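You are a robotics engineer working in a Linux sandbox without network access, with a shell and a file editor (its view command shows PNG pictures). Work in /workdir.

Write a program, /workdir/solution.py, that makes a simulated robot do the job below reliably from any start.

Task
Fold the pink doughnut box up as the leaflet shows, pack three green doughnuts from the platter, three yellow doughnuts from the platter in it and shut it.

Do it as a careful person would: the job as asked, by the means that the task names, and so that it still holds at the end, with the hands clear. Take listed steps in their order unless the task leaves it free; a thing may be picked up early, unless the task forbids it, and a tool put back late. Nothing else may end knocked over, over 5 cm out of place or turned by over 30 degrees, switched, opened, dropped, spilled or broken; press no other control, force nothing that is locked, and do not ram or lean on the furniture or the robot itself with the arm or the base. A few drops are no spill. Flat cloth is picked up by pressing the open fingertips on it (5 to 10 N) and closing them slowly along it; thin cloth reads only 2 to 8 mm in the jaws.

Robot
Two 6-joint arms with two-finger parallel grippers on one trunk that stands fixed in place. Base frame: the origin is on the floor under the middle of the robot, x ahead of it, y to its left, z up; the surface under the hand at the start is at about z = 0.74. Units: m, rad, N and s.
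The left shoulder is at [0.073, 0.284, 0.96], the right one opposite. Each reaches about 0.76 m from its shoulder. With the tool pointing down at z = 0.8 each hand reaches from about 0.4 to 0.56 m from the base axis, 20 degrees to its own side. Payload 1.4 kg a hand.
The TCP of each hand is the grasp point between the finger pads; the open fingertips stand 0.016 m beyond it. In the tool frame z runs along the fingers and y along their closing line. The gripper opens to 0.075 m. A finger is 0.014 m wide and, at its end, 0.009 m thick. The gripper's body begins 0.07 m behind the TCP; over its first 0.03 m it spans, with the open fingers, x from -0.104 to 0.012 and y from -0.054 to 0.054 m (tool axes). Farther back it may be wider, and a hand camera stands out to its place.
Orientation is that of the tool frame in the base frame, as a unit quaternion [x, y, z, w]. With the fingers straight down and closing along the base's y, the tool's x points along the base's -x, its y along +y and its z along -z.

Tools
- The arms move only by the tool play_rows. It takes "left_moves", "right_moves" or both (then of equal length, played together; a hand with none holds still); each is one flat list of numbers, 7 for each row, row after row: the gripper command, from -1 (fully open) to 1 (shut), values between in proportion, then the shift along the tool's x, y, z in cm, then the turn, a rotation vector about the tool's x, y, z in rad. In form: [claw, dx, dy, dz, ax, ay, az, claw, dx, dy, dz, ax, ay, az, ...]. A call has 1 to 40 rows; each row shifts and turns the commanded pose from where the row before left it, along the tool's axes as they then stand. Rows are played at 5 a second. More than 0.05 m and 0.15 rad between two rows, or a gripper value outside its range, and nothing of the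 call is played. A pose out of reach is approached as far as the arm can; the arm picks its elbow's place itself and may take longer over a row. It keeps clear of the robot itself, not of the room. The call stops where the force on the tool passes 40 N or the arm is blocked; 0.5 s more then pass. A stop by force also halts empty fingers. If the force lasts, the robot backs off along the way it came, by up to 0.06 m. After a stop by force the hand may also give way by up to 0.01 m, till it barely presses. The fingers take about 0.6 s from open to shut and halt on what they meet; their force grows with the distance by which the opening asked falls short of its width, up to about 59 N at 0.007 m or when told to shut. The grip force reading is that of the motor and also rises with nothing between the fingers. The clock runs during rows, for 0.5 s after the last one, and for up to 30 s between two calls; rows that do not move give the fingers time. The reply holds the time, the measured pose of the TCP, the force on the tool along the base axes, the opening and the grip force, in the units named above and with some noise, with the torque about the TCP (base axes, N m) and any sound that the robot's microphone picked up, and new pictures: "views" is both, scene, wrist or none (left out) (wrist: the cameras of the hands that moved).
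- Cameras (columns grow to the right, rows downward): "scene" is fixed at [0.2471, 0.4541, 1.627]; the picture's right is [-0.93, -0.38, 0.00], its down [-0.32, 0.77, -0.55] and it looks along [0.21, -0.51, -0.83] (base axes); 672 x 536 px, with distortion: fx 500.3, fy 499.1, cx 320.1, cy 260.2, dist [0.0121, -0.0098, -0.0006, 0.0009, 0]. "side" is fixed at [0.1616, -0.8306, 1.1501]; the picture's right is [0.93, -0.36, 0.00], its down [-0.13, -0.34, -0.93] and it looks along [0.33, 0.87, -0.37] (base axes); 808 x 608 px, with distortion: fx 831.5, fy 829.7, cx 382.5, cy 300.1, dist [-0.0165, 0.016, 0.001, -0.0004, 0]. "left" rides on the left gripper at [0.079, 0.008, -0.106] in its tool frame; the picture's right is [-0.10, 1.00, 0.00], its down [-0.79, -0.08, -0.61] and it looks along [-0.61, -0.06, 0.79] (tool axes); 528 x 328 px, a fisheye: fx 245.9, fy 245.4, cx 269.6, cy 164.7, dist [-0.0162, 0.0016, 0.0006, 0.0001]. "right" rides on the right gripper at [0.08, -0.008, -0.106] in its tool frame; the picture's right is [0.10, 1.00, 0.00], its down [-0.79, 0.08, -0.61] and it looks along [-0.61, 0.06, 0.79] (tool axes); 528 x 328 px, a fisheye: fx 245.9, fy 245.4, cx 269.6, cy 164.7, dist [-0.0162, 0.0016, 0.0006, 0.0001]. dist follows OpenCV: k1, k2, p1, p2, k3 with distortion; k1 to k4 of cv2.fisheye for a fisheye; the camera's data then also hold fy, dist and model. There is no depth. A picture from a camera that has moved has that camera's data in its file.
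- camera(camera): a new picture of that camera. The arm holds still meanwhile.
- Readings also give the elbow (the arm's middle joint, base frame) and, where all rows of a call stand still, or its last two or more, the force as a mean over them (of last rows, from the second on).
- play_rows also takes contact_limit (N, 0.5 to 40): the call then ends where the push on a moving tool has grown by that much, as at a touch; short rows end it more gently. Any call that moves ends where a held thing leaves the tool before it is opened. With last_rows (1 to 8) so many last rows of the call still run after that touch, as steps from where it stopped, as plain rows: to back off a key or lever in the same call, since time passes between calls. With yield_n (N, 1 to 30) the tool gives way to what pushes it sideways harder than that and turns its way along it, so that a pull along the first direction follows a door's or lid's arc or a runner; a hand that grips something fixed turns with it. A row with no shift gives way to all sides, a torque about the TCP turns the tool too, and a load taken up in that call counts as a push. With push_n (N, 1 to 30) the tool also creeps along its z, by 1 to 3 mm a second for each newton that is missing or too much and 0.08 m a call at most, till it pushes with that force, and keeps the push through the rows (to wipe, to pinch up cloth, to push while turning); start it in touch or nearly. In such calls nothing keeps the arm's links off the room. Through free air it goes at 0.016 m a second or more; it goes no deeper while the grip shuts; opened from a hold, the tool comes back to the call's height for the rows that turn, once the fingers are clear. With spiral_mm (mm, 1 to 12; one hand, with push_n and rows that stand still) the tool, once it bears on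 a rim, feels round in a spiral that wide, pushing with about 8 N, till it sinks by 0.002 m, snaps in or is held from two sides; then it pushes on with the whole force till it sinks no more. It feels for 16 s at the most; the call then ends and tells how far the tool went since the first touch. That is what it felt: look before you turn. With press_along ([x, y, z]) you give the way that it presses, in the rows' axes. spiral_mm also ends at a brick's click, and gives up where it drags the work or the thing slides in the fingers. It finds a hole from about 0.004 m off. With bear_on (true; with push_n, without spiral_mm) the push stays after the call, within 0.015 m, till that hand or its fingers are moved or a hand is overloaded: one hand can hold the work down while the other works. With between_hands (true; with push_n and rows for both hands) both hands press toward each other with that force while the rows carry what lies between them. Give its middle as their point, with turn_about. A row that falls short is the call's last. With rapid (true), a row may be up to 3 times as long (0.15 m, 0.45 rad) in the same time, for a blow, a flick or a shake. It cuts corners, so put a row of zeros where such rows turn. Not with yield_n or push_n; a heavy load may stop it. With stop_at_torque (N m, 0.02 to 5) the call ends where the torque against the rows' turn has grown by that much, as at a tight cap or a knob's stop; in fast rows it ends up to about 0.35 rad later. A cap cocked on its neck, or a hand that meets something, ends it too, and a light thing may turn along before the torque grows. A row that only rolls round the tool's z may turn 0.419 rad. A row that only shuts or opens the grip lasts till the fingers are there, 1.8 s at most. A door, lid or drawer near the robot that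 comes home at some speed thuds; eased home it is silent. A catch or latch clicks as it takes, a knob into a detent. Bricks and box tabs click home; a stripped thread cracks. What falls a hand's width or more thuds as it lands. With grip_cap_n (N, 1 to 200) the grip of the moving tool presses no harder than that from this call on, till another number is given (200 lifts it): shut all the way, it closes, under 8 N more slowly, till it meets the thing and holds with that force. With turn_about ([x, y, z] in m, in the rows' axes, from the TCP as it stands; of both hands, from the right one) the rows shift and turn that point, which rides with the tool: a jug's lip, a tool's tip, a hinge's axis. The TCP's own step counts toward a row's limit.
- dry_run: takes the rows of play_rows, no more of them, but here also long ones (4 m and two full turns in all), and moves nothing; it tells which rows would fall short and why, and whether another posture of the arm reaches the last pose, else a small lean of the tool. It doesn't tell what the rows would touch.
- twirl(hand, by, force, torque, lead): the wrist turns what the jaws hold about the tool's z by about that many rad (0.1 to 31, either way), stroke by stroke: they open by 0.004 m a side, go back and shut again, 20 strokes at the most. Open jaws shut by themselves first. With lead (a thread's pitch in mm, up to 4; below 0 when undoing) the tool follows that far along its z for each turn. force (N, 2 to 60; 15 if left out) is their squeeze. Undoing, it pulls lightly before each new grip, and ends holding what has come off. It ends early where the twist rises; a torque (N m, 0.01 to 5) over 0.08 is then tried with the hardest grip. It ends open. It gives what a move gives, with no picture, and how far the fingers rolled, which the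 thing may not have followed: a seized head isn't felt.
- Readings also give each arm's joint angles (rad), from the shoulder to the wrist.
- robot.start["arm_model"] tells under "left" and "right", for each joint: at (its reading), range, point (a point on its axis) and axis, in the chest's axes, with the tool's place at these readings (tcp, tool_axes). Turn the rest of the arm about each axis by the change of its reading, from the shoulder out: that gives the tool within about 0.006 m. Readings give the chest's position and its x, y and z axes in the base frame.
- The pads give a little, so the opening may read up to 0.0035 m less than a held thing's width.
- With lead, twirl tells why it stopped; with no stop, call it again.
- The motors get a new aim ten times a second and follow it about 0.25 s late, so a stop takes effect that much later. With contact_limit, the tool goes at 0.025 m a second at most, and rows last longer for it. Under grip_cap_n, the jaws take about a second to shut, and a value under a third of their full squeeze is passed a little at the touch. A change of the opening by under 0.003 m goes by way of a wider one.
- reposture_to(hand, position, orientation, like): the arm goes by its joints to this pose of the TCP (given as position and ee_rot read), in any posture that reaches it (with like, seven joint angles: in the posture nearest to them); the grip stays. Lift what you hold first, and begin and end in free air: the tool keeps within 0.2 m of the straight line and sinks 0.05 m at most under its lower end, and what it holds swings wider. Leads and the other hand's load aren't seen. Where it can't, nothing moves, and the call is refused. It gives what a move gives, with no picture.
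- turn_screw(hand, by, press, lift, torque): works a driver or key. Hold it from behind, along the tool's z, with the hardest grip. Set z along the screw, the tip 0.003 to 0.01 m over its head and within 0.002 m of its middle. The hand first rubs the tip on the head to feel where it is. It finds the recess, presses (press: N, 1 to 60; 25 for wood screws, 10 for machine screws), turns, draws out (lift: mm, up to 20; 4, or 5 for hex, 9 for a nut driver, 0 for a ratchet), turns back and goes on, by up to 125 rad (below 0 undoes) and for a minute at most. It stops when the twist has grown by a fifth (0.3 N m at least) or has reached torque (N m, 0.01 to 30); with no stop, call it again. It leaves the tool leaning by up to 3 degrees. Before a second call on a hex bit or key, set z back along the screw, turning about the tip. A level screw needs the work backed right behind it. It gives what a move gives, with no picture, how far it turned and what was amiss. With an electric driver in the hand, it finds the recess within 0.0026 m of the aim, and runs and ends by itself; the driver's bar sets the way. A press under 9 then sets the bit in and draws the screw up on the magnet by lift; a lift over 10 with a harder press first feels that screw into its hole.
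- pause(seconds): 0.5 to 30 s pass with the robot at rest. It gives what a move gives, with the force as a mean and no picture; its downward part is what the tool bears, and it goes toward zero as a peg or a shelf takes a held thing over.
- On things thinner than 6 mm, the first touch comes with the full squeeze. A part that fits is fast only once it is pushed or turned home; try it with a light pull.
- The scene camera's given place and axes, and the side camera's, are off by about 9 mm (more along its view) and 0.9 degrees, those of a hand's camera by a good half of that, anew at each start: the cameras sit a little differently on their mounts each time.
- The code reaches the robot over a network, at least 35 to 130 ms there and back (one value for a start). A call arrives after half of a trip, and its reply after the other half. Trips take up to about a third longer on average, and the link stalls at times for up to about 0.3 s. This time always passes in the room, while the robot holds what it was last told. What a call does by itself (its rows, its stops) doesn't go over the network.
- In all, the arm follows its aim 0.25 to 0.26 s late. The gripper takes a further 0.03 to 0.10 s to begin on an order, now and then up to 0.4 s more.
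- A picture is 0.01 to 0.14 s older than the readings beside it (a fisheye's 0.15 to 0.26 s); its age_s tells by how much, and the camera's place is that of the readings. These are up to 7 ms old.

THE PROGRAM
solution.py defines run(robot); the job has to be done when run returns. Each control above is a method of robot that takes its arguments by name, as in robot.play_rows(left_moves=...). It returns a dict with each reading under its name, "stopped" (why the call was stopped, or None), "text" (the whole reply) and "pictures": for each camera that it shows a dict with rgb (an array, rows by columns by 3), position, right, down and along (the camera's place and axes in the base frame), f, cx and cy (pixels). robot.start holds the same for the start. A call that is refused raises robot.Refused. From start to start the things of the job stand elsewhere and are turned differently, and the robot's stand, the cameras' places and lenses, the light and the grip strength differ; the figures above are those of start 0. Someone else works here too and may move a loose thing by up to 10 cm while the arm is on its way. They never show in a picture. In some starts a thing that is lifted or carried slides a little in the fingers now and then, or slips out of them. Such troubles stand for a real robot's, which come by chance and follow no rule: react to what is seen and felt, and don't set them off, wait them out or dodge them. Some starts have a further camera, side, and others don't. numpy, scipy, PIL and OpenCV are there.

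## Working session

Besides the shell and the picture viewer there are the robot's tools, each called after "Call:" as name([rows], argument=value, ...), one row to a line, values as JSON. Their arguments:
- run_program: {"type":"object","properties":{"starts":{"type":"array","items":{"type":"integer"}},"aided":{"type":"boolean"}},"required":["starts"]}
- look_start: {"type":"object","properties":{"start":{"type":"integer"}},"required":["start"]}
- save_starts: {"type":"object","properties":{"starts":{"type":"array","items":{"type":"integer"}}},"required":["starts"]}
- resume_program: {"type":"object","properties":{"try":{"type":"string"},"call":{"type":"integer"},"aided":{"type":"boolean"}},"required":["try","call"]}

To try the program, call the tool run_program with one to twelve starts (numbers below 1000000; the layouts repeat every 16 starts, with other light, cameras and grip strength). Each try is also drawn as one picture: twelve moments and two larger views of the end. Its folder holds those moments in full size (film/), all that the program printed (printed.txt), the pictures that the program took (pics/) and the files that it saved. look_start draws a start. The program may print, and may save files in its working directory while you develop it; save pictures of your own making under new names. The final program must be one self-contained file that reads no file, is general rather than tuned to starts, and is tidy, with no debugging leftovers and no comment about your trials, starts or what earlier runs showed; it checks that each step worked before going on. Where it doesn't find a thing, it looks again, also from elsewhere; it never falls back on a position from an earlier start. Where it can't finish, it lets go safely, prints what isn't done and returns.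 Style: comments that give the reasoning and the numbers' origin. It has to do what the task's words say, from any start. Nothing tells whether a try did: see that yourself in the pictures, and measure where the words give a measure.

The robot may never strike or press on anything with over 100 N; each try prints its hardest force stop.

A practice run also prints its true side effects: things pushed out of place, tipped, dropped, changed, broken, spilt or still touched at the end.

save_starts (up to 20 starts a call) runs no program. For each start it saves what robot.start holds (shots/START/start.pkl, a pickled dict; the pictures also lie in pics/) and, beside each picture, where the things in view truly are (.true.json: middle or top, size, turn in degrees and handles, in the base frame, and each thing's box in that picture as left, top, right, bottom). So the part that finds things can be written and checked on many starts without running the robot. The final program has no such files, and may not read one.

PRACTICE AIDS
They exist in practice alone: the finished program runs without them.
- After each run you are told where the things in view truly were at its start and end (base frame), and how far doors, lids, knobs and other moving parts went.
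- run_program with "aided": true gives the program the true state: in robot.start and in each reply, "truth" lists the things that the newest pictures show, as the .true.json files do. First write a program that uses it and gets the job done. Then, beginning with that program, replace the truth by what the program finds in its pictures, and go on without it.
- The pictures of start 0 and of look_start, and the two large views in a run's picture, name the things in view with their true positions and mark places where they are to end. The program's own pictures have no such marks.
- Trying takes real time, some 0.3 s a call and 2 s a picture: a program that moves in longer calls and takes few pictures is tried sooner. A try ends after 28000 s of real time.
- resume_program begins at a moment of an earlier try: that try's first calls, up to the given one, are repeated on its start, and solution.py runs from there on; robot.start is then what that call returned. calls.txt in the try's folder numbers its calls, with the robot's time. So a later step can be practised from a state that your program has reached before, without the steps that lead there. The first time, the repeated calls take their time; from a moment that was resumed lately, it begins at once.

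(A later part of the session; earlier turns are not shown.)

```bash
cd /workdir && cat src/j_job.py src/z_run.py
```

```text
# ----------------------------------------------------------------------------- the job
# The left arm does most of the folding. Its wrist and the robot's body leave each stroke only a narrow range of places,
# so the box is moved between them; the table's edge, the leaflet and the platter shift those places.

def prepare(rig):
    for _ in range(3):
        views = rig.calibrate()
        if views:
            break
    else:
        raise Failed("the flat box was not found")
    rig.room = Room(views, rig.box)
    survey(rig)
    middle = np.median([d.place for d in rig.doughnuts], axis=0)
    rig.room.add_platter(sorted(rig.doughnuts, key=lambda d: np.linalg.norm(d.place - middle))[:6])
    rig.park(rig.right)


def stand_up(rig, name, top, least, station=None, **more):
    """Fold a flap that lies flat, till it stands by itself at `least` degrees or more."""
    def attempt(_):
        if station is not None:
            carry(rig, station, 0.022)
        else:
            # The outer finger needs the table under it, the hand must keep clear of the robot's body,
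            # and right of y = 0.08 the left arm does not reach.
            c = Crease(rig.box, name)
            dx = max(rig.room.front + 0.005 - c.point(0.069, 0)[0], 0.268 - c.point(0.026, 0)[0])
            shift = np.maximum((dx, 0.08 - rig.box.place[1], 0), 0)
            if shift.max() > 0.01:
                return slide(rig, shift)
        # A finger gets under an edge at about 15 degrees; where it has just failed to, the edge must come up farther.
        if rig.box.angle[name] < (22 if strokes[-1] is fold else 13):
            pinch(rig, name, strokes.count(pinch))
            strokes.append(pinch)
        else:
            fold(rig, name, top, **more)
            strokes.append(fold)

    strokes = [None]
    until(lambda: rig.box.angle[name] >= least, attempt, 16, f"the {name} does not stand")


def turn_in(rig, name, least, station, **more):
    def attempt(k):
        carry(rig, station)
        twist(rig, name, 146 + 2 * k, **more)

    until(lambda: rig.box.angle[name] >= least, attempt, 5, f"the {name} is not turned in")


def stations(room):
    """Where the box lies for each kind of stroke."""
    # The flat front reaches 0.19 m towards the platter, the half raised one 0.15 m.
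    y, close = max(0.28, room.platter_y + 0.215), max(0.17, room.platter_y + 0.115)
    roll_y = max(0.19, room.platter_y + 0.14)
    near = min(max(0.405, room.front + 0.125), room.back - 0.15)  # a near ear is pressed on the table 0.106 m from the middle
    return {"side": (min(0.405, room.back - 0.165), y, 0),
            "near front ear": (near, y, 0), "far front ear": (0.365, y + 0.01, 0),
            "tilt": (0.365, y + 0.01, 0) if room.front < 0.275 else (room.front + 0.09, 0.32, 0),
            "roll": (0.37 - 1.5 * (roll_y - 0.19), roll_y, 0),
            "near back ear": (near, close, 0), "far back ear": (min(near, 0.405), close, 0),
            "near wing": (max(0.405, room.front + 0.18), close, 0), "far wing": (0.38, 0.25, 0),
            "lid": (0.37, max(0.14, room.platter_y + 0.11), 0)}


def fold_sides(rig):
    at = stations(rig.room)
    # The near one first: later the wrist would hit the far one.
    stand_up(rig, "near side", 152, 83, via=at["side"], to=at["side"])
    stand_up(rig, "far side", 152, 83, at["side"], via=at["side"], to=at["near front ear"])


def fold_front_ears(rig):
    for name in ("near front ear", "far front ear"):
        turn_in(rig, name, 72, stations(rig.room)[name])


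def lift_front(rig):
    def attempt(_):
        carry(rig, stations(rig.room)["tilt"])
        tilt(rig)

    until(lambda: rig.box.angle["front wall"] > 18, attempt, 4, "the front wall is not raised")


def roll_front(rig):
    def attempt(k):
        carry(rig, stations(rig.room)["roll"], by=None if rig.box.angle["wall top"] else "far side")
        roll(rig, clicks)
        if rig.clicks < clicks and rig.box.angle["front wall"] > 80:
            rig.park(rig.left)
            until(lambda: rig.clicks >= clicks or pressed, lambda _: pressed.append(seat(rig, 0)), 3, "the front wall could not be pressed")
            pressed.clear()
            rig.park(rig.right)

    clicks, pressed = rig.clicks + 2, []
    until(lambda: rig.clicks >= clicks, attempt, 5, "the front wall's tabs have not clicked home")
    held = {**ROLLED, **dict.fromkeys(["near side", "far side", "near front ear", "far front ear"], 90)}
    rig.box, rig.locked = rig.box.copy(angles=held), set(held)


def fold_back_ears(rig):
    for name, prop in (("near back ear", 0.03), ("far back ear", -0.03)):
        turn_in(rig, name, 78, stations(rig.room)[name], prop=prop)
    rig.park(rig.right)


def crease_lid(rig):
    """Wings and flap can only be got at while the lid lies flat. Left at about 82 and 76 degrees, they still
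    find their way in, and then press on the walls hard enough to keep the lid shut."""
    at = stations(rig.room)
    stand_up(rig, "near wing", 140, 75, at["near wing"])
    stand_up(rig, "far wing", 140, 75, at["far wing"])
    stand_up(rig, "lid flap", 130, 69, at["far wing"], along=-0.02)


def fold_back(rig):
    def attempt(_):
        carry(rig, stations(rig.room)["lid"], 0.02)
        rig.goto(rig.left, lift_steps(rig.box, 52)[0][0])
        free = pin(rig, rig.right, (-0.04, 0), 28, 0, 90)
        try:
            if rig.box.angle["back wall"] < 12:
                lift_back(rig)
            if rig.box.angle["back wall"] >= 12:
                raise_back(rig)
        finally:
            rig.move(rig.right, free)

    until(lambda: rig.box.angle["back wall"] > 33, attempt, 4, "the back wall is not raised")


def shut_lid(rig):
    def attempt(_):
        shut(rig)
        rig.park(rig.right)
        rig.take(rig.robot.pause(seconds=8))
        rig.look(rig.left, {"lid": (30, 95)})

    until(lambda: rig.box.angle["lid"] > 86, attempt, 1, "the lid does not stay shut")


STEPS = (("finding the box and the doughnuts", prepare), ("folding the sides up", fold_sides),
         ("turning the front ears in", fold_front_ears), ("raising the front wall", lift_front),
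         ("rolling the front wall over the ears", roll_front), ("turning the back ears in", fold_back_ears),
         ("creasing the lid's wings and flap", crease_lid), ("raising the back wall", fold_back),
         ("packing the doughnuts", pack), ("shutting the lid", shut_lid))


def run(robot):
    rig = Rig(robot)
    for k, (_, step) in enumerate(STEPS):
        try:
            step(rig)
        except (Failed, robot.Refused) as trouble:
            print(f"Stopped: {trouble}. Not done: {', '.join(name for name, _ in STEPS[k:])}.")
            for arm in (rig.left, rig.right):
                if arm.tips()[2] < TABLE + 0.08:
                    rig.let_go(arm)
            break
    else:
        print("The box is folded, holds three green and three yellow doughnuts, and is shut.")
    rig.park(rig.right)
    rig.park(rig.left)
```

```bash
cd /workdir && cat src/f_rig.py src/g_flap.py
```

```text
# ----------------------------------------------------------------------------- the robot as a whole

class Rig:
    """Both arms with their cameras, and what is known of the box, the doughnuts and the table."""

    def __init__(self, robot):
        self.robot, self.reply = robot, robot.start
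        self.left, self.right = Arm("left", robot.start), Arm("right", robot.start)
        self.box = self.room = None
        self.locked = set()  # creases that other panels hold fast
        self.doughnuts, self.clicks = [], 0
        self.slipped_at = None  # the row in which the last stop came, if that was for a slip

    # ---- moving

    def take(self, reply):
        self.reply = reply
        self.left.read(reply)
        self.right.read(reply)
        self.clicks += sum(line.count("click") for line in reply["text"].splitlines() if line.startswith("heard"))

    def send(self, rows, rest=0, picture=False, **options):
        """Play rows (per arm), then stand still for `rest` rows. True if all of them were played."""
        # The arm swings out for a second, and a hand camera's picture is a quarter of a second old.
        count = max(len(r) for r in rows.values()) + max(rest, 5 * picture)
        for arm, own in rows.items():
            own += [[1 - 2 * arm.asked / OPEN] + [0] * 6] * (count - len(own))
        for first in range(0, count, 40):
            moves = {arm.hand + "_moves": [float(x) for row in own[first:first + 40] for x in row] for arm, own in rows.items()}
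            self.take(self.robot.play_rows(**moves, views="wrist" if picture and first + 40 >= count else "none", **options))
            text, stopped = self.reply["text"], self.reply["stopped"]
            if stopped or "as far as the arm can" in text:
                # A stop resets the commands of both arms, so one that was holding the box down has to press anew.
                halted = (self.left, self.right) if stopped else tuple(rows)
                pressing = {arm: (arm.aim, arm.wrench) for arm in halted if arm not in rows and arm.wrench.any()}
                for arm in halted:
                    arm.restart()
                    arm.adrift = True
                for arm, push in pressing.items():
                    self.send({arm: arm.row(*push)})
                row = re.search(r"row (\d+).*left the tool", text)
                self.slipped_at = row and first + int(row.group(1))
                return False
        return True

    def resync(self, arm):
        """Rows are relative, and a stop leaves the command known only roughly: in free air, name it outright."""
        if arm.adrift:
            T = arm.chain(arm.command)[0]
            try:
                self.take(self.robot.reposture_to(hand=arm.hand, position=T[:3, 3].tolist(), like=np.insert(arm.q, 2, 0).tolist(),
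                                                  orientation=Rotation.from_matrix(T[:3, :3]).as_quat().tolist()))
            except self.robot.Refused:
                return
            arm.aim, arm.lead, arm.adrift = arm.q.copy(), np.zeros(6), False

    def move(self, arm, steps, pace=0.012, **options):
        return self.send({arm: arm.rows_along(steps, pace)}, **options)

    def squeeze(self, arm, steps, pace=0.012, **options):
        """Like move, for card that is meant to give way between the jaws. The robot takes that for a slip, so go on."""
        for _ in range(6):
            parts = [arm.rows_along([step], pace) for step in steps]
            if self.send({arm: sum(parts, [])}, **options):
                return True
            if not self.slipped_at:
                break
            steps = steps[min(np.searchsorted(np.cumsum([len(part) for part in parts]), self.slipped_at), len(steps) - 1):]
        return False

    def goto(self, arm, step, **options):
        """Through free air to the step's pose, over whatever of the box is in the way."""
        self.resync(arm)
        arm.asked = step.width
        A, B = arm.pose(arm.aim), step.T
        way = [arm.solve(B)[0]]
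        if self.box is not None and gap(A, pose((*B[:2, 3], A[2, 3]), B[:3, :3])) > 0.045:
            edges = self.box.edge_points()
            passed = np.linalg.norm(edges[:, None, :2] - np.linspace(A[:2, 3], B[:2, 3], 12), axis=-1).min(1) < 0.11
            top = max(self.box.z + 0.11, edges[passed, 2].max(initial=0) + 0.05)
            way = [arm.solve(pose((*T[:2, 3], top), T[:3, :3]), q)[0] for T, q in ((A, arm.aim), (B, way[0])) if T[2, 3] < top - 0.01] + way
        return self.send({arm: [row for q in way for row in arm.rows_to(q)]}, **options)

    def park(self, arm):
        """Out of the other arm's way, and clear of the box and the platter."""
        spot = (0.27, 0.47, 0.97) if arm is self.left else (0.27, -0.34, 0.94)
        if np.linalg.norm(arm.tips() - spot) > 0.04:
            self.goto(arm, Step(placed(spot, hand_down(0)), OPEN))

    def approach(self, arm, step):
        """Go to a stroke's first step and look from there."""
        before = self.box
        if not self.goto(arm, step, picture=True) or not self.look(arm) or gap(before.T, self.box.T) > 0.025:
            raise Again

    def withdraw(self, arm, steps, finished=True, **options):
        """Play a stroke's way out; from its nearest step, if the stroke was not finished."""
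        first = 0 if finished else int(np.argmin([gap(arm.pose(), step.T) for step in steps]))
        if not self.move(arm, steps[first:], pace=0.02, picture=True, **options):
            self.let_go(arm)

    def let_go(self, arm):
        """Loosen the jaws, draw the fingers back and lift them."""
        T = arm.pose()
        back = T @ pose((0, 0, -0.03))
        self.move(arm, [Step(T, min(OPEN, arm.width + 0.015))], rest=3, grip_cap_n=200)
        self.move(arm, [Step(back), Step(pose(0.06 * UP) @ back)])

    # ---- looking

    def view(self, arm):
        """A hand camera's picture, with the camera where calibration puts it."""
        if arm.hand not in (self.reply.get("pictures") or {}):
            self.reply = dict(self.reply, **self.robot.camera(camera=arm.hand))
        view = View(self.reply["pictures"][arm.hand])
        view.T, view.arm, view.q, view.width = arm.camera(arm.q), arm, arm.q.copy(), arm.width
        return view

    def lookout(self, arm, spot, turn=0.0, height=0.14):
        """A step that puts the hand over the spot, or as near to that as the arm reaches with ease.
        The camera then sees clear of the fingers from 0.08 m before the spot to as far beyond it, and widely to both sides."""
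        base = arm.points[0, :2]
        heading = np.degrees(np.arctan2(*(spot[:2] - base)[::-1]))
        p = base + unit(spot[:2] - base) * np.clip(np.linalg.norm(spot[:2] - base), 0.27, 0.48)
        return Step(placed((*p, max(spot[2], self.box.z) + height), hand_down(heading + turn)), OPEN)

    def look(self, arm, ranges=(), drift=0.015):
        """Find the box anew, and measure the creases in `ranges` (name: bounds of its angle).
        True if that worked from where the hand is, False if it had to look from elsewhere."""
        ranges = dict(ranges)
        loose = {name: 8 if "ear" in name else 4 for name, a in self.box.angle.items() if abs(a) > 3 and name not in self.locked}
        panel = next(iter(ranges), "bottom")
        spot = apply(self.box.frames()[panel], PANELS[panel].outline.mean(0))
        for other in (None, (0, 0.12), (70, 0.14), (-70, 0.14), (0, 0.21)):
            if other:
                self.goto(arm, self.lookout(arm, spot, *other), picture=True)
            box, share, doubt = follow(self.view(arm), self.box, loose, ranges, drift)
            if share > 0.5 and all(doubt[name] < 5 for name in ranges):
                self.box = box
                return not other
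        raise Failed("the box could not be made out")

    def see_doughnuts(self, view, height=MIDDLE):
        """Bring the list of doughnuts up to date: one that should show in this picture but doesn't has gone."""
        found, eye = find_doughnuts(view, self.box.z + height), view.T[:3, 3]
        turns = np.arange(0, 360, 30)
        for known in self.doughnuts:
            ring = known.place + 0.02 * np.c_[cos(turns), sin(turns), 0 * turns] + 0.008 * UP
            shows = (view.sample(view.light, view.project(ring)) > view.dark).all()
            shows &= (first_hit(self.box.frames(), eye, unit(ring - eye)) > np.linalg.norm(ring - eye, axis=1)).all()
            shows &= np.linalg.norm((known.place - eye)[:2]) < eye[2] - known.place[2]
            if not shows and all(np.linalg.norm(d.place - known.place) > 0.04 for d in found):
                found.append(known)
        self.doughnuts = found

    # ---- calibration

    def calibrate(self):
        """Find the blank and use it as a target: its outline tells where a hand camera truly is.
        Returns the pictures taken, or None if they disagree, as when the blank was moved meanwhile."""
        left, right = self.left, self.right
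        self.box, self.sightings = None, []
        self.send({left: left.rows_to(left.solve(placed((0.27, 0.3, 0.94), hand_down(0)))[0]),
                   right: right.rows_to(right.solve(placed((0.27, -0.34, 0.94), hand_down(0)))[0])})
        for y in (0.2, 0.35, 0.05):
            self.goto(left, Step(placed((0.27, y, 0.95), hand_down(0)), OPEN), picture=True)
            view = self.view(left)
            place, match = search_box(view, Box((0.4, 0.2, 0)), np.radians(np.arange(-180, 180, 4)))
            if match > 0.4:
                self.box = Box(place)
                if self.sight(view):
                    break
        else:
            return None
        # Heading of the camera, distance and height of the fingertips from the spot looked at, lean and its heading.
        for arm, plan in ((left, ((60, 0.10, 0.15, 20, 120), (100, 0.12, 0.10, 0, 0), (10, 0.05, 0.08, 30, 0),
                                  (-50, 0.10, 0.14, 25, -120), (-85, 0.14, 0.10, 0, 0), (-20, -0.03, 0.12, 10, 30))),
                          (right, ((70, 0.27, 0.17, 5, 40), (110, 0.20, 0.10, 30, 130), (50, 0.20, 0.12, 30, 10),
                                   (90, 0.16, 0.08, 10, 50)))):
            for heading, distance, height, lean, towards in plan:
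                spot = apply(self.box.T, (0, 0.06 if arm is left else 0, height))
                p = spot - distance * np.array([cos(heading), sin(heading), 0])
                offset = p[:2] - arm.points[0, :2]
                p[:2] = arm.points[0, :2] + unit(offset) * np.clip(np.linalg.norm(offset), 0.24, 0.46)
                p[0] = np.clip(p[0], 0.27, self.box.place[0] + 0.06)
                self.goto(arm, Step(placed(p, hand_down(heading, lean, towards)), OPEN), picture=True)
                self.sight(self.view(arm))
            self.park(arm)
        views = [sighting[0] for sighting, misfit in zip(self.sightings, self.misfits) if misfit < 3]
        if sum(v.arm is left for v in views) < 5 or sum(v.arm is right for v in views) < 3:
            return None
        for view in views:
            view.T = view.arm.camera(view.q)
        return views

    def sight(self, view):
        """Add a picture of the flat blank to the calibration and fit that anew."""
        T, doubt, share = locate_camera(view, self.box)
        if share < 0.6:
            trial = self.box.copy(search_box(view, self.box, self.box.place[2] + np.radians(np.arange(-48, 49, 4)))[0])
            T, doubt, share = locate_camera(view, trial)
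            T = self.box.T @ inv(trial.T) @ T
        if share < 0.6:
            return False
        arm = view.arm
        tips = np.array([(0.0059, side * (view.width / 2 + 0.0016), 0.0149) for side in (-1, 1)])  # their visible ends
        seen = view.fingertips(view.project(tips, arm.mount))
        # The arm model itself is good to about a millimetre and 0.2 degrees.
        weight = np.linalg.cholesky(np.linalg.inv(doubt + np.diag([0.0007] * 3 + [0.003] * 3) ** 2)).T
        self.sightings.append((view, inv(self.box.T) @ T, weight, arm.weight(view.q), tips, seen))
        arms = (self.left, self.right)

        def misfit(x):
            fitted = {a: TYPICAL + SPREAD * x[4 + 18 * k:22 + 18 * k] for k, a in enumerate(arms)}
            blank, out = on_table(*x[:3], TABLE + 0.003 * x[3]), [x[3:]]
            for v, measured, w, load, ends, pixels in self.sightings:
                f = fitted[v.arm]
                mount = v.arm.mount @ nudge(f[12:])
                off = inv(blank @ measured) @ v.arm.chain(v.q + f[:6] + f[6:12] * load)[0] @ mount
                out += [w @ np.r_[off[:3, 3], rotvec(off[:3, :3])], np.nan_to_num(v.project(ends, mount) - pixels).ravel() / 0.7]
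            return np.concatenate(out)

        x = np.r_[self.box.place, (self.box.z - TABLE) / 0.003, np.concatenate([(a.fitted - TYPICAL) / SPREAD for a in arms])]
        for softness in (100, 10, 3, 2):
            r, J = jacobian(misfit, x)
            w = 1 / (1 + (r / softness) ** 2)
            x = x - np.linalg.solve(J.T @ (J * w[:, None]), J.T @ (w * r))
        self.box.place, self.box.z = x[:3], TABLE + 0.003 * x[3]
        for k, a in enumerate(arms):
            a.fitted = TYPICAL + SPREAD * x[4 + 18 * k:22 + 18 * k]
        self.misfits = np.sqrt((misfit(x)[37:].reshape(-1, 10)[:, :6] ** 2).mean(1))
        return True




# ----------------------------------------------------------------------------- folding a flap that lies on the table
# A crease springs back fully from up to 14.5 degrees. Bent farther and held for some seconds, it keeps 0.645 of the
# rest, so a panel that is to stand by itself must be bent to about 150 degrees. Bending takes 0.28 N m on the short
# creases and 0.42 N m on the long ones, far more than the blank's weight holds down: each stroke presses on the table too.

YIELD = 14.5


def kept(top):
    return 0.645 * (top - YIELD)


class Crease:
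    """A hinge as seen along its axis, at one spot: `out` points along the unfolded panel, `up` to where it folds."""

    def __init__(self, box, name, along=0.0, side=1):
        panel = PANELS[name]
        frame = box.frames()[panel.parent]
        self.angle, self.length, self.side = box.angle[name], panel.length, side
        self.origin = apply(frame, panel.hinge + along * panel.axis)
        self.out, self.up, self.axis = (frame[:3, :3] @ v for v in (panel.out, UP, panel.axis))

    def point(self, out, up):
        return self.origin + out * self.out + up * self.up

    def turned(self, angle, along, off=0.0):
        """The point of the panel, folded by `angle`, that lies `along` from the hinge and `off` over its middle."""
        return self.point(along * cos(angle) - off * sin(angle), along * sin(angle) + off * cos(angle))

    def hand(self, roll):
        """Jaws across the hinge; a positive roll raises the outer finger. `side` tells which finger that is."""
        y = self.side * self.out
        return rot(np.radians(roll) * self.axis) @ np.array([np.cross(y, -self.up), y, -self.up]).T

    def by_inner(self, p, roll, width):
        return placed(p, self.hand(roll), (0, -self.side * width / 2, 0.015))

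    def by_outer(self, p, roll, width, depth=0.0):
        return placed(p, self.hand(roll), (0, self.side * width / 2, 0.015 - depth))


def pitched(T, point, degrees):
    """The pose leaned about the jaws' closing line."""
    return turn_about(point, T[:3, 1], np.radians(degrees)) @ T


def pick(arm, options, plan):
    option, margin = arm.choose(options, plan)
    if margin < -0.005:
        raise Failed("a stroke is out of reach")
    return option


def pinch_steps(c, pitch, press, error=np.zeros(3)):
    """The inner finger presses the card down behind the hinge, the outer one squeezes the cut edge,
    and the hand rolls about the inner tip, so that friction lifts the edge to 44 degrees."""
    start = max(0, c.angle)
    rise, run = c.length * sin(start), c.length * cos(start)
    inset = min(0.021, 0.069 - run) - error @ c.out

    def step(inset, roll, width, force, ask, at, push=0.0, lift=0.0):
        p = c.point(-inset, CARD / 2 + lift + max(0, 0.007 * sin(roll))) + error - (error @ c.out) * c.out
        # Leaning a little puts the pads' corners on the card, which hold best.
        T = pose(0.007 * sin(pitch) * UP) @ pitched(c.by_inner(p, roll, width), p, pitch)
        return Step(T, ask, -force * c.up - push * c.out, p + at * c.out)

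    wide, width = min(OPEN, inset + run + 0.008), inset + run - 0.002
    down = [step(inset, -2.5, wide, force, wide, wide / 2, lift=lift) for force, lift in ((0, 0.06), (0, 0.008), (3, 0), (8, 0))]
    grab = [step(inset, -2.5, wide, force, wide, wide / 2) for force in (press / 2 + 4, press - 2, press)]
    grab.append(step(width - run, -2.5, width, press, 0, 0.4 * width))
    lift = []
    for angle in np.arange(start + 4, 45, 4):
        width -= 0.0005
        height, span = c.length * sin(angle) - CARD, np.hypot(width, rise)
        inset = np.sqrt(span ** 2 - height ** 2) - c.length * cos(angle)
        roll = np.degrees(np.arcsin(height / span) - np.arctan2(rise, width))
        late = np.interp(angle, (24, 44), (0, 1))
        force, moment = press * (1 - 0.15 * late), 0.4 * min(1, (angle - start) / 15) * (1 - 0.4 * late)
        lift.append(step(inset, roll, width, force, 0, -0.004 - moment / force, 3 * cos(roll) ** 4 * (1 - late)))
    wide = min(OPEN, width + 0.02)
    away = [step(inset, roll, wide, 4, wide, 0), step(inset, 0.7 * roll, wide, 0, wide, 0, lift=0.02),
            step(inset + 0.02, 0, wide, 0, wide, 0, lift=0.075),
            step(0.14, 0, wide, 0, wide, 0, lift=0.075)]  # only a slanting view shows how high the edge stays
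    return down, grab, lift, away


def pinch(rig, name, k):
    """Lift a flat flap's edge enough to get a finger under it. Friction barely does it, so each try differs a little."""
    arm = rig.left
    along, pitch, press = ((0, 9, 18), (0, 12, 18), (0.015, 9, 19), (-0.015, 12, 17), (0, 6, 19))[k % 5]

    def plan(side, **more):
        return pinch_steps(Crease(rig.box, name, along, side), pitch, press, **more)

    side = pick(arm, (1, -1) if k % 4 < 2 else (-1, 1), lambda side: [plan(side)[0][-1], plan(side)[2][-1]])
    rig.approach(arm, plan(side)[0][0])
    down = plan(side)[0]
    done = rig.move(arm, down[:2], pace=0.02) and rig.move(arm, down[2:], pace=0.005)
    # Friction holds the tips where they landed, so go on from there.
    _, grab, lift, away = plan(side, error=(arm.tips() - apply(down[-1].T, (0, 0, 0.015))) * done)
    done = done and rig.move(arm, grab, pace=0.02, rest=2, grip_cap_n=11) and rig.move(arm, lift[:1], pace=0.02)
    done = done and rig.move(arm, lift[1:], pace=0.02, rest=8, grip_cap_n=18)
    if done:
        rig.withdraw(arm, away, grip_cap_n=200)
    else:
        rig.let_go(arm)
    rig.look(arm, {name: (0, 30)})


def fold_steps(c, top, via, drag, to, inside):
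    """The jaws close on a flap whose edge is up, which raises it to 90 degrees, and the hand rolls on with it to `top`.
    The box rides along: by the motion `via` first, then by `drag` towards the robot, and in the end it is left at `to`.
    The table bears the hand's push `inside` the hinge."""
    roll = -3 if c.angle < 30 else 0
    depth = min(0.018, c.length * sin(c.angle) - (0 if c.angle < 22 else 0.004))  # of the edge up the outer finger
    force = 0.28 / inside

    def step(angle, roll, width, ask, force=0.0, moment=0.28, off=(0, 0)):
        p = c.turned(angle, c.length, -CARD / 2) + off[0] * c.out + off[1] * c.up
        return Step(c.by_outer(p, roll, width, depth), ask, -force * c.up, c.point(-moment / max(force, 1), 0))

    def clamped(angle, force, moment):
        shift = pose((-drag * np.interp(angle, (96, top - 8), (0, 1)), 0, 0))
        return step(angle, angle - 90, CARD, 0, force, moment).moved(shift @ via)

    width = min(0.062, (CARD + depth * cos(c.angle - roll)) / sin(c.angle - roll))
    wide = min(OPEN, width + 0.016)
    close = [step(c.angle, roll, wide, wide, off=(0.008, 0.06)), step(c.angle, roll, wide, wide, off=(0.008, 0.004)),
             step(c.angle, roll, wide, wide, force * (c.angle < 22), 0, (0.008, 0))]
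    for w in np.linspace(width, CARD, max(1, int((width - CARD) / 0.0033)) + 1):
        angle = roll + np.degrees(np.arctan2(depth, w) + np.arcsin(min(1, CARD / np.hypot(w, depth))))
        # Ask for just so much less as gives the squeeze that bends the crease (8400 N a metre).
        close.append(step(angle, roll, w, max(0, w - min(0.007, 0.55 / np.hypot(w, depth) / 8400)), force))
    close[-1].width = 0
    # Past 138 degrees a side's ears meet the blank, which takes more.
    bend = [clamped(a, force, 0.28 + 0.005 * max(0, a - 138)) for a in np.linspace(90, top, 2 + int((top - 90) / 5))]
    rest = kept(top) + 2
    away = [clamped(a, force / 2, 0.1) for a in np.linspace(top, max(rest, 88), 2 + int((top - 88) / 6))[1:]]
    away += [s.moved(to) for s in (step(max(rest, 88), max(rest, 88) - 90, CARD, 0), step(rest, 0, 0.03, 0.03, off=(0.013, 0.002)),
                                   step(rest, 0, 0.03, 0.03, off=(0.013, 0.07)))]
    return close, bend, away


def fold(rig, name, top, via=None, to=None, along=0.0):
    arm = rig.left

    def plan(side, drag):
        box = rig.box
        c, there = Crease(box, name, along, side), box.motion(box.place if via is None else via)
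        overhang = rig.room.front + 0.02 - (apply(there, c.origin)[0] - drag)
        return fold_steps(c, top, there, drag, box.motion(box.place if to is None else to), max(0.08, overhang))

    # Rolled towards the robot, the wrist only reaches close to it: there the box has to come along.
    for drag in np.arange(0, 0.2, 0.01):
        side, margin = arm.choose((1, -1), lambda side: plan(side, drag)[0][2:3] + plan(side, drag)[1][::-3][::-1])
        if margin > 0.05:
            break
    else:
        raise Failed(f"the {name} is out of reach")
    rig.approach(arm, plan(side, drag)[0][0])
    close, bend, away = plan(side, drag)
    if rig.move(arm, close[1:3]) and rig.squeeze(arm, close[3:], pace=0.02, rest=1) and arm.holds_card():
        rig.withdraw(arm, away, rig.move(arm, bend, pace=0.02, rest=40))
        # Pressed on the blank, a side's ears are bent back a little.
        ears = {ear: -15 for ear in HINGES if PANELS[ear].parent == name and abs(rig.box.angle[ear]) < 5}
        rig.box = rig.box.copy(to, {name: kept(top), **ears})
    else:
        rig.let_go(arm)
    rig.look(arm, {name: (0, 100)})


def slide(rig, shift):
    """Drag the flat blank under the open fingertips, which grip it better (0.6) than the table does (0.35)."""
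    def plan(yaw):
        R, p = hand_down(rig.box.yaw + yaw), apply(rig.box.T, (0, 0.05, CARD))  # the blank's centre of weight
        press, pull = -6 * UP, 2.3 * unit(shift)
        way = ((0.07 * UP, 0 * UP), (0.008 * UP, 0 * UP), (0, press), (0, press + pull), (shift, press + pull), (shift, press),
               (shift + 0.004 * UP, 0 * UP), (shift + 0.07 * UP, 0 * UP))
        return [Step(placed(p + d, R), 0.06, force, p + d) for d, force in way]

    yaw = pick(rig.left, (0, 90, -90), plan)
    rig.approach(rig.left, plan(yaw)[0])
    steps = plan(yaw)
    rig.withdraw(rig.left, steps[-2:], rig.move(rig.left, steps[1:-2]))
    rig.box.place[:2] += shift[:2]
    rig.look(rig.left)


def carry(rig, place, tolerance=0.015, by=None):
    """Pull the box to that place by a side that stands; this also sets that side upright."""
    arm, goal = rig.left, on_table(*place, rig.box.z)

    def plan(option):
        name, side = option
        c, there = Crease(rig.box, name, 0, side), rig.box.motion(place)
        leans = 0.04 * cos(c.angle)

        def step(ask, out=0.0, up=0.0):
            return Step(placed(c.point(out, c.length - 0.022 + up), c.hand(0)), ask)

        return ([step(0.04, leans, 0.06), step(0.04, leans), step(0, leans), step(0, leans / 2), step(0)],
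                [step(0, up=0.002), step(0, up=0.002).moved(there), step(0).moved(there)],
                [s.moved(there) for s in (step(0.04, leans / 2), step(0.04, leans), step(0.04, leans, 0.06))])

    def attempt(_):
        # Upright and nearer than 0.27 m, the hand would come too close to the robot's body.
        options = [(name, side) for name in ([by] if by else ["far side", "near side"]) for side in (1, -1)
                   if rig.box.angle[name] > 60 and min(part[0].T[0, 3] for part in plan((name, side))) > 0.27]
        if not options:
            return slide(rig, goal[:3, 3] - rig.box.T[:3, 3])
        option = pick(arm, options, lambda option: [part[-1] for part in plan(option)])
        rig.approach(arm, plan(option)[0][0])
        take, pull, away = plan(option)
        if rig.move(arm, take[1:], rest=1) and arm.holds_card() and rig.move(arm, pull):
            rig.withdraw(arm, away)
            rig.box = rig.box.copy(place)
            righted.append(option[0])
        else:
            rig.let_go(arm)
        rig.look(arm)

    righted = [None]
    until(lambda: gap(rig.box.T, goal) < tolerance * (1 + 0.5 * (len(righted) - 1)) and by in righted, attempt, 5,
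          "the box could not be moved to where it is worked on")
```

```bash
cd /workdir && cat src/i_pack.py src/e_room.py src/a_geom.py dev/dbg.py
```

```text
# ----------------------------------------------------------------------------- packing
# Two rows of three, clear of the wings and the flap that come down along the walls. The corners come first:
# they are the hardest to get the fingers into.

SLOTS = [(0.065, 0.035), (-0.065, 0.035), (0.065, -0.031), (-0.065, -0.031), (0, 0.035), (0, -0.031)]
WANTED = {"green": 3, "yellow": 3}
GRIP = (0, 0, 0.009)  # of the tool, at a doughnut's middle: the pads then hold it at its widest


def packed(rig):
    """The doughnuts that lie inside the walls."""
    return [d for d in rig.doughnuts if (np.abs(apply(inv(rig.box.T), d.place)[:2]) < (0.09, 0.062)).all()]


def missing(rig, among):
    return {colour: count - sum(d.colour == colour for d in among) for colour, count in WANTED.items()}


def survey(rig):
    """Look for the doughnuts to the right of the box, and farther afield till all are found."""
    def attempt(k):
        arm, x, y = spots[k]
        rig.park(rig.left if arm is rig.right else rig.right)
        rig.goto(arm, rig.lookout(arm, np.array([x, y, 0]), 60 if arm is rig.right else -60, 0.21), picture=True)
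        rig.see_doughnuts(rig.view(arm))

    x, y = rig.box.place[:2]
    u, v = (x - 0.02, y - 0.34) if rig.room.rim is None else rig.room.rim.mean(0)[:2]
    spots = [(rig.right, u, v + shift) for shift in (-0.06, 0.05, 0.16, -0.17)] + [(rig.left, x, y + shift) for shift in (0, -0.1, 0.1)]
    until(lambda: max(missing(rig, rig.doughnuts).values()) <= 0, attempt, len(spots), "not all doughnuts were found")


def holds(rig, arm, place, width, pitch, others):
    """The best way to stand round a doughnut at that place with the hand so pitched: (clearance, orientation) or None."""
    hand, ways = hand_points(width), []
    for yaw in range(-180, 180, 15):
        R = hand_down(yaw, pitch, yaw)
        points = apply(placed(place, R, GRIP), hand)
        low = points[points[:, 2] < place[2] + 0.004]
        gaps = [rig.box.clearance(points[points[:, 2] > place[2]]).min(), np.linalg.norm(low[:, None] - rig.room.rim, axis=-1).min()]
        ways.append((min(gaps + [d.clearance(points).min() for d in others]), R))
    for clearance, R in sorted(ways, key=lambda way: -way[0])[:14]:
        if arm.margin([Step(placed(place + lift * UP, R, GRIP)) for lift in (0, 0.075)]) > 0.04:
            return clearance, R
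    return None


def free_slot(rig, others):
    """The first slot that is not taken, shifted a little away from doughnuts that crowd it."""
    grid = np.stack(np.meshgrid(np.linspace(-0.07, 0.07, 71), np.linspace(-0.034, 0.042, 39), [MIDDLE]), -1).reshape(-1, 3)
    room = np.min([np.linalg.norm(apply(rig.box.T, grid) - d.place, axis=1) for d in others] + [np.ones(len(grid))], axis=0)
    for allowed in (0.012, 1):
        for slot in SLOTS:
            off = np.linalg.norm(grid[:, :2] - slot, axis=1) + 10 * np.maximum(0, 0.06 - room)
            if off.min() < allowed and room[off.argmin()] > 0.055:
                return grid[off.argmin()]
    return None


def pack_one(rig):
    inside = packed(rig)
    lacking = missing(rig, inside)
    loose = [d for d in rig.doughnuts if d not in inside and lacking[d.colour] > 0]
    slot = free_slot(rig, inside)
    if slot is None:
        # One lies across two slots: put that right first.
        loose = [max(inside, key=lambda d: np.linalg.norm(apply(inv(rig.box.T), d.place)[:2] - SLOTS, axis=1).min())]
        slot = free_slot(rig, [d for d in inside if d not in loose])
    # The hand must lean alike at both ends, or the doughnut would be set down askew.
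    plans = []
    for arm in (rig.right, rig.left):
        for pitch in (0, 10, 20, 30):
            there = holds(rig, arm, apply(rig.box.T, slot), 0.064, pitch, [d for d in inside if d not in loose])
            for d in sorted(loose, key=lambda d: -np.linalg.norm(d.place - arm.points[0])) if there else ():
                here = holds(rig, arm, d.place, 0.07, pitch, [other for other in rig.doughnuts if other is not d])
                if here:
                    plans.append((min(here[0], there[0], 0.004) - pitch * 1e-5, arm, d, here[1], there[1]))
                    if here[0] > 0.002:
                        break
        if plans and max(plan[0] for plan in plans) > -0.002:
            break
    if not plans:
        raise Failed("a doughnut is out of reach")
    _, arm, doughnut, here, there = max(plans, key=lambda plan: plan[0])
    rig.park(rig.left if arm is rig.right else rig.right)

    def step(place, R, lift, width=None):
        return Step(placed(place + lift * UP, R, GRIP), width)

    rig.goto(arm, step(doughnut.place, here, 0.075, 0.07), picture=True)
    rig.see_doughnuts(rig.view(arm))
    near = [d for d in rig.doughnuts if d.colour == doughnut.colour and np.linalg.norm(d.place - doughnut.place) < 0.015]
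    if not near:
        raise Again
    place = near[0].place
    # 6 N hold it without denting it.
    done = rig.move(arm, [step(place, here, 0.03)], pace=0.02) and rig.move(arm, [step(place, here, 0)], pace=0.008, rest=1)
    done = done and rig.move(arm, [step(place, here, 0, 0)], rest=6, grip_cap_n=6) and arm.width > 0.04
    rig.doughnuts.remove(near[0])
    done = done and rig.move(arm, [step(place, here, 0.075)], pace=0.02)
    done = done and rig.goto(arm, step(apply(rig.box.T, slot), there, 0.075, 0), picture=True) and arm.width > 0.04
    if done:
        rig.look(arm)
        place = apply(rig.box.T, slot)
        rig.move(arm, [step(place, there, 0.06), step(place, there, 0.025)]) and rig.move(arm, [step(place, there, -0.001)], pace=0.006, rest=1)
    T = arm.pose()
    rig.move(arm, [Step(T, 0.064)], rest=3, grip_cap_n=200)
    rig.move(arm, [Step(pose((0, 0, max(0.0, rig.box.z + 0.1 - T[2, 3]))) @ T)], pace=0.015, picture=True)
    rig.see_doughnuts(rig.view(arm))


def pack(rig):
    def attempt(_):
        survey(rig)
        if not done():
            pack_one(rig)

    def done():
        return max(missing(rig, packed(rig)).values()) <= 0

    until(done, attempt, 16, "not all doughnuts are in the box")


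# ----------------------------------------------------------------------------- the table

class Room:
    """The free part of the table: from its edge at x = front to the leaflet at x = back, left of the platter."""

    def __init__(self, views, box):
        cell = 0.004
        xs, ys = np.arange(0.1, 0.85, cell), np.arange(0.08, 0.62, cell)
        ground = np.stack([*np.meshgrid(xs, ys, indexing="ij"), np.full((len(xs), len(ys)), box.z)], -1)
        seen, dark, marked = np.zeros((3, len(xs), len(ys)))
        for view in views:
            clear = np.zeros(view.light.shape, np.uint8)
            cv2.circle(clear, tuple(view.centre.astype(int).tolist()), int(view.focal[0]), 1, -1)
            hand = view.project(hand_points(view.width + 0.01)[4:], view.arm.mount)
            hand = np.r_[hand, hand + (0, len(clear)), hand - (0, 12)]
            cv2.fillConvexPoly(clear, cv2.convexHull(hand.astype(np.int32)), 0)
            uv = view.project(ground)
            valid = view.sample(cv2.erode(clear, np.ones((9, 9), np.uint8)).astype(float), uv) > 0.99
            # Print and rims are sharp; shadows and the table's grain are not.
            contrast = np.abs(view.light / (cv2.GaussianBlur(view.light, (0, 0), 3) + 1) - 1)
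            seen += valid
            dark += valid & (view.sample(view.light, uv) < 1.35 * view.dark)
            marked += valid * view.sample(cv2.blur(np.float32(contrast > 0.08), (5, 5)), uv)
        bare = box.clearance(ground) > 0.012
        off = (dark > 0.6 * seen) & (xs[:, None] < box.place[0])
        off = cv2.erode(off.astype(np.uint8), np.ones((3, 3), np.uint8)) > 0
        taken = (cv2.blur(marked * bare / np.maximum(seen, 1), (3, 9)) > 0.06) & (xs[:, None] > box.place[0] + 0.1)
        fronts = [xs[column].max() + 1.5 * cell for column in off.T if column.any()]
        backs = [xs[column].min() for column in taken.T if column.any()]
        if len(fronts) < 20:
            raise Failed("the table's edge was not found")
        self.front = float(np.percentile(fronts, 80))
        self.back = float(np.percentile(backs + [xs[-1]] * (len(ys) - len(backs)), 8))
        self.rim = None

    def add_platter(self, doughnuts):
        """The platter, 0.25 by 0.17 m, lies evenly round its two rows of three."""
        places = np.array([d.place for d in doughnuts])
        centre = places.mean(0)
        along = np.linalg.svd(places - centre)[2][0]
        outline = [(x, s * 0.082) for x in np.arange(-0.12, 0.121, 0.005) for s in (-1, 1)]
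        outline += [(s * 0.122, y) for y in np.arange(-0.08, 0.081, 0.005) for s in (-1, 1)]
        self.rim = centre - 0.005 * UP + np.array(outline) @ np.array([along, np.cross(UP, along)])

    @property
    def platter_y(self):
        return self.rim[:, 1].max()
import re

import cv2
import numpy as np
from scipy.ndimage import map_coordinates
from scipy.spatial.transform import Rotation

TABLE = 0.74  # height of the table top, as given; refined when the arms are calibrated
UP = np.array([0.0, 0.0, 1.0])


class Failed(Exception):
    """A step could not be done; the text says which."""


    """Things are not as a stroke was planned for, so it has to be planned anew."""


def until(done, attempt, tries, what):
    """Call attempt(number of the try) till done() holds."""
    for k in range(tries):
        if done():
            return
        try:
            attempt(k)
        except Again:
            pass
    if not done():
        raise Failed(what)


# ----------------------------------------------------------------------------- geometry

def sin(degrees):
    return np.sin(np.radians(degrees))


def cos(degrees):
    return np.cos(np.radians(degrees))


def rot(v):
    return cv2.Rodrigues(np.asarray(v, float))[0]


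def rotvec(R):
    return cv2.Rodrigues(np.ascontiguousarray(R))[0].ravel()


def pose(p=(0, 0, 0), R=np.eye(3)):
    T = np.eye(4)
    T[:3, :3], T[:3, 3] = R, p
    return T


def inv(T):
    return pose(-T[:3, :3].T @ T[:3, 3], T[:3, :3].T)


def nudge(x):
    """Pose from a shift and a rotation vector."""
    return pose(x[:3], rot(x[3:6]))


def on_table(x, y, yaw, z=0.0):
    return pose((x, y, z), rot((0, 0, yaw)))


def apply(T, P):
    return np.asarray(P, float) @ T[:3, :3].T + T[:3, 3]


def unit(v):
    return v / (np.linalg.norm(v, axis=-1, keepdims=True) + 1e-12)


def turn_about(point, axis, angle):
    R = rot(np.asarray(axis) * angle)
    return pose(point - R @ point, R)


def blend(A, B, t):
    R = A[:3, :3] @ rot(t * rotvec(A[:3, :3].T @ B[:3, :3]))
    return pose(A[:3, 3] + t * (B[:3, 3] - A[:3, 3]), R)


def gap(A, B):
    """How far apart two poses are; a radian counts as the 0.1 m by which it moves the hand's body."""
    return np.linalg.norm(A[:3, 3] - B[:3, 3]) + 0.1 * np.linalg.norm(rotvec(A[:3, :3].T @ B[:3, :3]))


def hand_down(yaw=0.0, lean=0.0, towards=0.0):
    """Fingers down, turned by yaw, then pointing `lean` off the vertical to the heading `towards` (degrees).
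    At yaw 0 the hand camera looks along +x and the jaws close along y."""
    yaw, lean, towards = np.radians([yaw, lean, towards])
    return rot(lean * np.array([np.sin(towards), -np.cos(towards), 0])) @ rot((0, 0, yaw)) @ np.diag([-1.0, 1, -1])


def placed(p, R, point=(0, 0, 0.015)):
    """Tool pose that puts `point` of the tool (by default the fingertips' middle) at p."""
    return pose(np.asarray(p, float) - R @ np.asarray(point, float), R)


def jacobian(f, x, step=1e-5):
    r = f(x)
    return r, np.array([(f(x + step * e) - r) / step for e in np.eye(len(x))]).T




# ===== development layer =====
import pickle,os,time,traceback
np.set_printoptions(precision=3,suppress=True,linewidth=170)
NAMES={'left side':'near side','right side':'far side','left front ear':'near front ear','right front ear':'far front ear','left back ear':'near back ear','right back ear':'far back ear','left lid wing':'near wing','right lid wing':'far wing'}
FRONT=[.285,.205,.205,.195,.235,.23,.23,.2,.255,.19,.25,.19,.19,.205,.24,.315];BACK=[.69,.59,.59,.59,.66,.62,.575,.59,.63,.585,.65,.57,.59,.59,.61,.70]
OVERRIDE=True;DUMP=True;PEEK=set()
def start_no(): return int(os.getcwd().split('start')[-1])
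def ini(n): return ''.join(w[0] for w in n.split()) if n!='lid' else 'lid'
def mm(v): return str((np.array(v)*1e3).round().astype(int).tolist()).replace(' ','')
def say(*a):
    with open('log.txt','a') as f: print(*a,file=f)
def truth(reply):
    out={}
    for t in reply.get('truth',[]):
        n=t['name'].replace('pink doughnut box ','');n=NAMES.get(n,n)
        if 'now' in t: out[n]=t['now']
        if n=='pink doughnut box': out['box']=np.r_[t['centre'][:2],np.radians(t['yaw'])]
        if n in('green doughnut','yellow doughnut'): out.setdefault('nuts',[]).append((n[0],np.array(t['centre']),t['tilt']))
    return out
def force(a):
    T,points,axes=a.chain(a.q);doubt=np.array([0.5,1.2,1.2,0.08,0.08,0.07]);J=np.cross(axes,apply(T,(0,0,0.015))-points)
    return np.linalg.lstsq(J/doubt[:,None],(a.q-a.command)*STIFFNESS/doubt,rcond=None)[0]
def news(g,t):
    o=''
    for k,v in t.items():
        if k not in('box','nuts') and abs(v-g.last.get(k,0))>1.5: o+=f' {ini(k)}={v:.0f}';g.last[k]=v
    return o
def log(g,tag,a):
    B=inv(g.box.T);T=B@a.pose();D=B@a.pose(a.aim);tip=apply(T,(0,0,0.015));t=truth(g.reply)
    o=f"    {g.robot.n} {tag} {a.hand[0]}{mm(tip)} e{mm(tip-apply(D,(0,0,0.015)))} F{mm(B[:3,:3]@force(a)/1e3)} w{a.width*1e3:.1f}"
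    if 'box' in t and hasattr(g,'bias'): o+=f" box{mm(t['box']+g.bias-g.box.place)}"
    if tag=='latch' and 'wall top' in t: o+=f" ask{a.asked*1e3:.1f} sq{g.reply[a.hand+'_grasp_force']:.0f} {t.get('front wall',0):.1f}/{t['wall top']:.1f}/{t.get('inner wall',0):.1f}";news(g,t)
    say(o+news(g,t))
class Spy:
    def __init__(s,robot,n=0): s.r=robot;s.n=n;s.start=robot.start;s.Refused=robot.Refused;s.clock=0
    def __getattr__(s,k):
        f=getattr(s.r,k)
        def call(**kw):
            try: r=f(**kw)
            except s.Refused as e: say('  REFUSED',s.n,k,str(e)[:150]);raise
            s.n+=1;s.clock=r.get('clock',s.clock)
            for l in r['text'].split('\n'):
                if l and not l.startswith(('stops so','clock','left_','right_','chest','head','left joints allow','right joints allow','camera','picture','taken')): say('  TXT',s.n,l[:170 if 'reach' in l else 65].replace('the force on the tool passed its limit at','').replace('(the readings are from after','').replace('the commanded pose is now',''))
            return r
        return call
G=globals();STACK=[]
_follow=follow
def follow(view,box,loose,ranges,drift):
    g=G['RIG'];b,sh,d=_follow(view,box,loose,ranges,drift);t=truth(g.reply);o='';bad=False
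    if DUMP: pickle.dump(dict(pic=dict(g.reply['pictures'][view.arm.hand],rgb=cv2.imencode('.png',view.rgb)[1]),T=view.T,place=box.place,z=box.z,angle=box.angle,loose=loose,ranges=ranges,drift=drift,truth=t,bias=getattr(g,'bias',0),hand=view.arm.hand,width=view.width,mount=view.arm.mount),open(f'look{g.robot.n:03d}.pkl','wb'))
    if 'box' in t and hasattr(g,'bias'):
        e=b.place-t['box']-g.bias
        if np.linalg.norm(e[:2])>0.006 or abs(e[2])>0.025: o+=' off'+mm(e)
        if OVERRIDE and (np.linalg.norm(e[:2])>0.013 or abs(e[2])>0.06): b.place=t['box']+g.bias;bad=True
    for n in b.angle:
        if n in t and n not in g.locked and (abs(b.angle[n]-t[n])>(2.5 if n in ranges else 6)):
            o+=f' {ini(n)}{b.angle[n]:.0f}/{t[n]:.0f}'
            if OVERRIDE and abs(b.angle[n]-t[n])>(6 if n in ranges else 25) and not (STACK[-1:]==['roll'] and ranges): b.angle[n]=t[n];bad=True
    if o or sh<0.6 or any(d[n]>3 for n in ranges): say(f'    look {g.robot.n} {sh:.2f}'+o+''.join(f' d{ini(n)}={d[n]:.0f}' for n in ranges if d[n]>2)+(' OVERRIDE' if bad else ''))
    g.seen=getattr(g,'seen','')+news(g,t)
    return b,sh,d
def traced(name):
    f=G[name]
    def call(g,*a,**k):
        STACK.append(name);n=g.robot.n;g.seen='';o=''
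        try: return f(g,*a,**k)
        except Exception as e: o=' '+type(e).__name__;raise
        finally:
            STACK.pop();who=[x for x in a if isinstance(x,str)];seen=g.seen;g.seen=''
            if g.robot.n>n: say(f"  {n} {name} {' '.join(f'{ini(x)}>{g.box.angle[x]:.0f}' for x in who)}{o} at{mm(g.box.place)}{seen}")
    G[name]=call
for _n in('pinch','fold','slide','carry','twist','tilt','roll','seat','latch','lift_back','raise_back','shut','pack_one'): traced(_n)
_move=Rig.move
def move(g,arm,steps,pace=0.012,**k):
    peek=bool(STACK) and STACK[-1] in PEEK and 'truth' in g.robot.start
    ok=_move(g,arm,steps,pace,**k)
    if peek and k.get('rest',0)>0: g.reply=dict(g.reply,**g.robot.camera(camera=arm.hand))
    if peek and k.get('rest',0)>0 or not ok: log(g,STACK[-1] if STACK else '',arm)
    return ok
Rig.move=move
_squeeze=Rig.squeeze
def squeeze(g,arm,steps,pace=0.012,**k):
    peek=bool(STACK) and STACK[-1] in PEEK and 'truth' in g.robot.start
    ok=_squeeze(g,arm,steps,pace,**k)
    if peek and k.get('rest',0)>0: g.reply=dict(g.reply,**g.robot.camera(camera=arm.hand))
    if peek and k.get('rest',0)>0 or not ok: log(g,STACK[-1] if STACK else '',arm)
    return ok
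Rig.squeeze=squeeze
_holds=Arm.holds_card
def holds_card(a):
    if not _holds(a):
        g=G['RIG'];sq=g.reply[a.hand+'_grasp_force']
        if 'truth' in g.robot.start: g.reply=dict(g.reply,**g.robot.camera(camera=a.hand))
        log(g,f'no card sq{sq:.0f}',a)
    return _holds(a)
Arm.holds_card=holds_card
_see=Rig.see_doughnuts
def see(g,view,*a):
    _see(g,view,*a);t=truth(g.reply).get('nuts',[]);B=inv(g.box.T)
    if DUMP: pickle.dump(dict(pic=dict(g.reply['pictures'][view.arm.hand],rgb=cv2.imencode('.png',view.rgb)[1]),T=view.T,z=g.box.z,truth=t),open(f'nuts{g.robot.n:03d}.pkl','wb'))
    tb=truth(g.reply).get('box')
    say(f'    nuts {g.robot.n} {len(g.doughnuts)} in',*[d.colour[0]+mm(apply(B,d.place)[:2]) for d in packed(g)],'true',*[] if tb is None else [c+mm(p)+(f't{k}' if k>3 else '') for c,p,k in[(c,apply(inv(on_table(*tb,0.74)),p),k) for c,p,k in t] if abs(p[1])<0.08])
Rig.see_doughnuts=see
_room=Room.__init__
def room(s,views,box):
    g=G['RIG'];t=truth(g.robot.start);n=start_no()%16
    if DUMP: pickle.dump(dict(views=[dict(rgb=cv2.imencode('.png',v.rgb)[1],T=v.T,focal=v.focal,centre=v.centre,dist=v.dist,width=v.width,mount=v.arm.mount) for v in views],place=box.place,z=box.z),open('room.pkl','wb'))
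    t=truth(g.reply) or t
    try: _room(s,views,box)
    except Failed: s.front=s.back=0;s.rim=None
    say(f'  room {s.front:.3f}/{FRONT[n]} {s.back:.3f}/{BACK[n]} misfits',g.misfits.round(1),f'z{box.z:.4f}')
Room.__init__=room
_sight=Rig.sight
def sight(g,view):
    ok=_sight(g,view);t=truth(g.reply)
    if 'box' in t: g.bias=g.box.place-t['box']
    return ok
Rig.sight=sight
def save(g,k):
    plain=lambda o:dict(o.__dict__)
    pickle.dump(dict(n=g.robot.n,left=plain(g.left),right=plain(g.right),box=plain(g.box),room=plain(g.room),nuts=[plain(d) for d in g.doughnuts],rest={k:v for k,v in g.__dict__.items() if k not in('left','right','box','room','doughnuts','robot','reply','sightings','all')}),open(f'state{k}.pkl','wb'))
def make(cls,d): o=cls.__new__(cls);o.__dict__.update(d);return o
def restore(robot,run,k):
    d=pickle.load(open(f'/workdir/runs/{run}/state{k}.pkl','rb'));g=make(Rig,d['rest']);g.robot=Spy(robot,d['n']);g.reply=dict(robot.start,pictures={})
    g.left,g.right,g.box,g.room,g.doughnuts=make(Arm,d['left']),make(Arm,d['right']),make(Box,d['box']),make(Room,d['room']),[make(Doughnut,x) for x in d['nuts']]
    if robot.start.get('left_joint angles'): g.left.read(robot.start);g.right.read(robot.start)
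    return g
def drive(robot,first=0,last=99,run=None):
    if run is None: g=Rig(Spy(robot));g.last={}
    else:
        g=restore(robot,run,first-1);t={}
        for a in(g.left,g.right): a.adrift=True;g.resync(a)
        for cam in('scene','right','left'): t.update(truth(g.robot.camera(camera=cam)))
        if 'box' in t: g.box.place=t['box']+g.bias
        g.box.angle.update({n:t[n] for n in g.box.angle if n in t and n not in g.locked});say('state',mm(g.box.place),{ini(n):round(t[n]) for n in g.box.angle if abs(t.get(n,0))>2})
    G['RIG']=g
    for k,(name,step) in list(enumerate(STEPS))[first:last+1]:
        try: step(g)
        except Exception as e:
            say('FAILED',k,name,repr(e),'' if isinstance(e,Failed) else traceback.format_exc()[-600:]);print('FAILED',k,repr(e));return g
        save(g,k);say(f'DONE {k} {step.__name__} call {g.robot.n} t{g.robot.clock:.0f} cpu{time.process_time():.0f}')
    g.park(g.right);g.park(g.left);print('ALL DONE');return g
```

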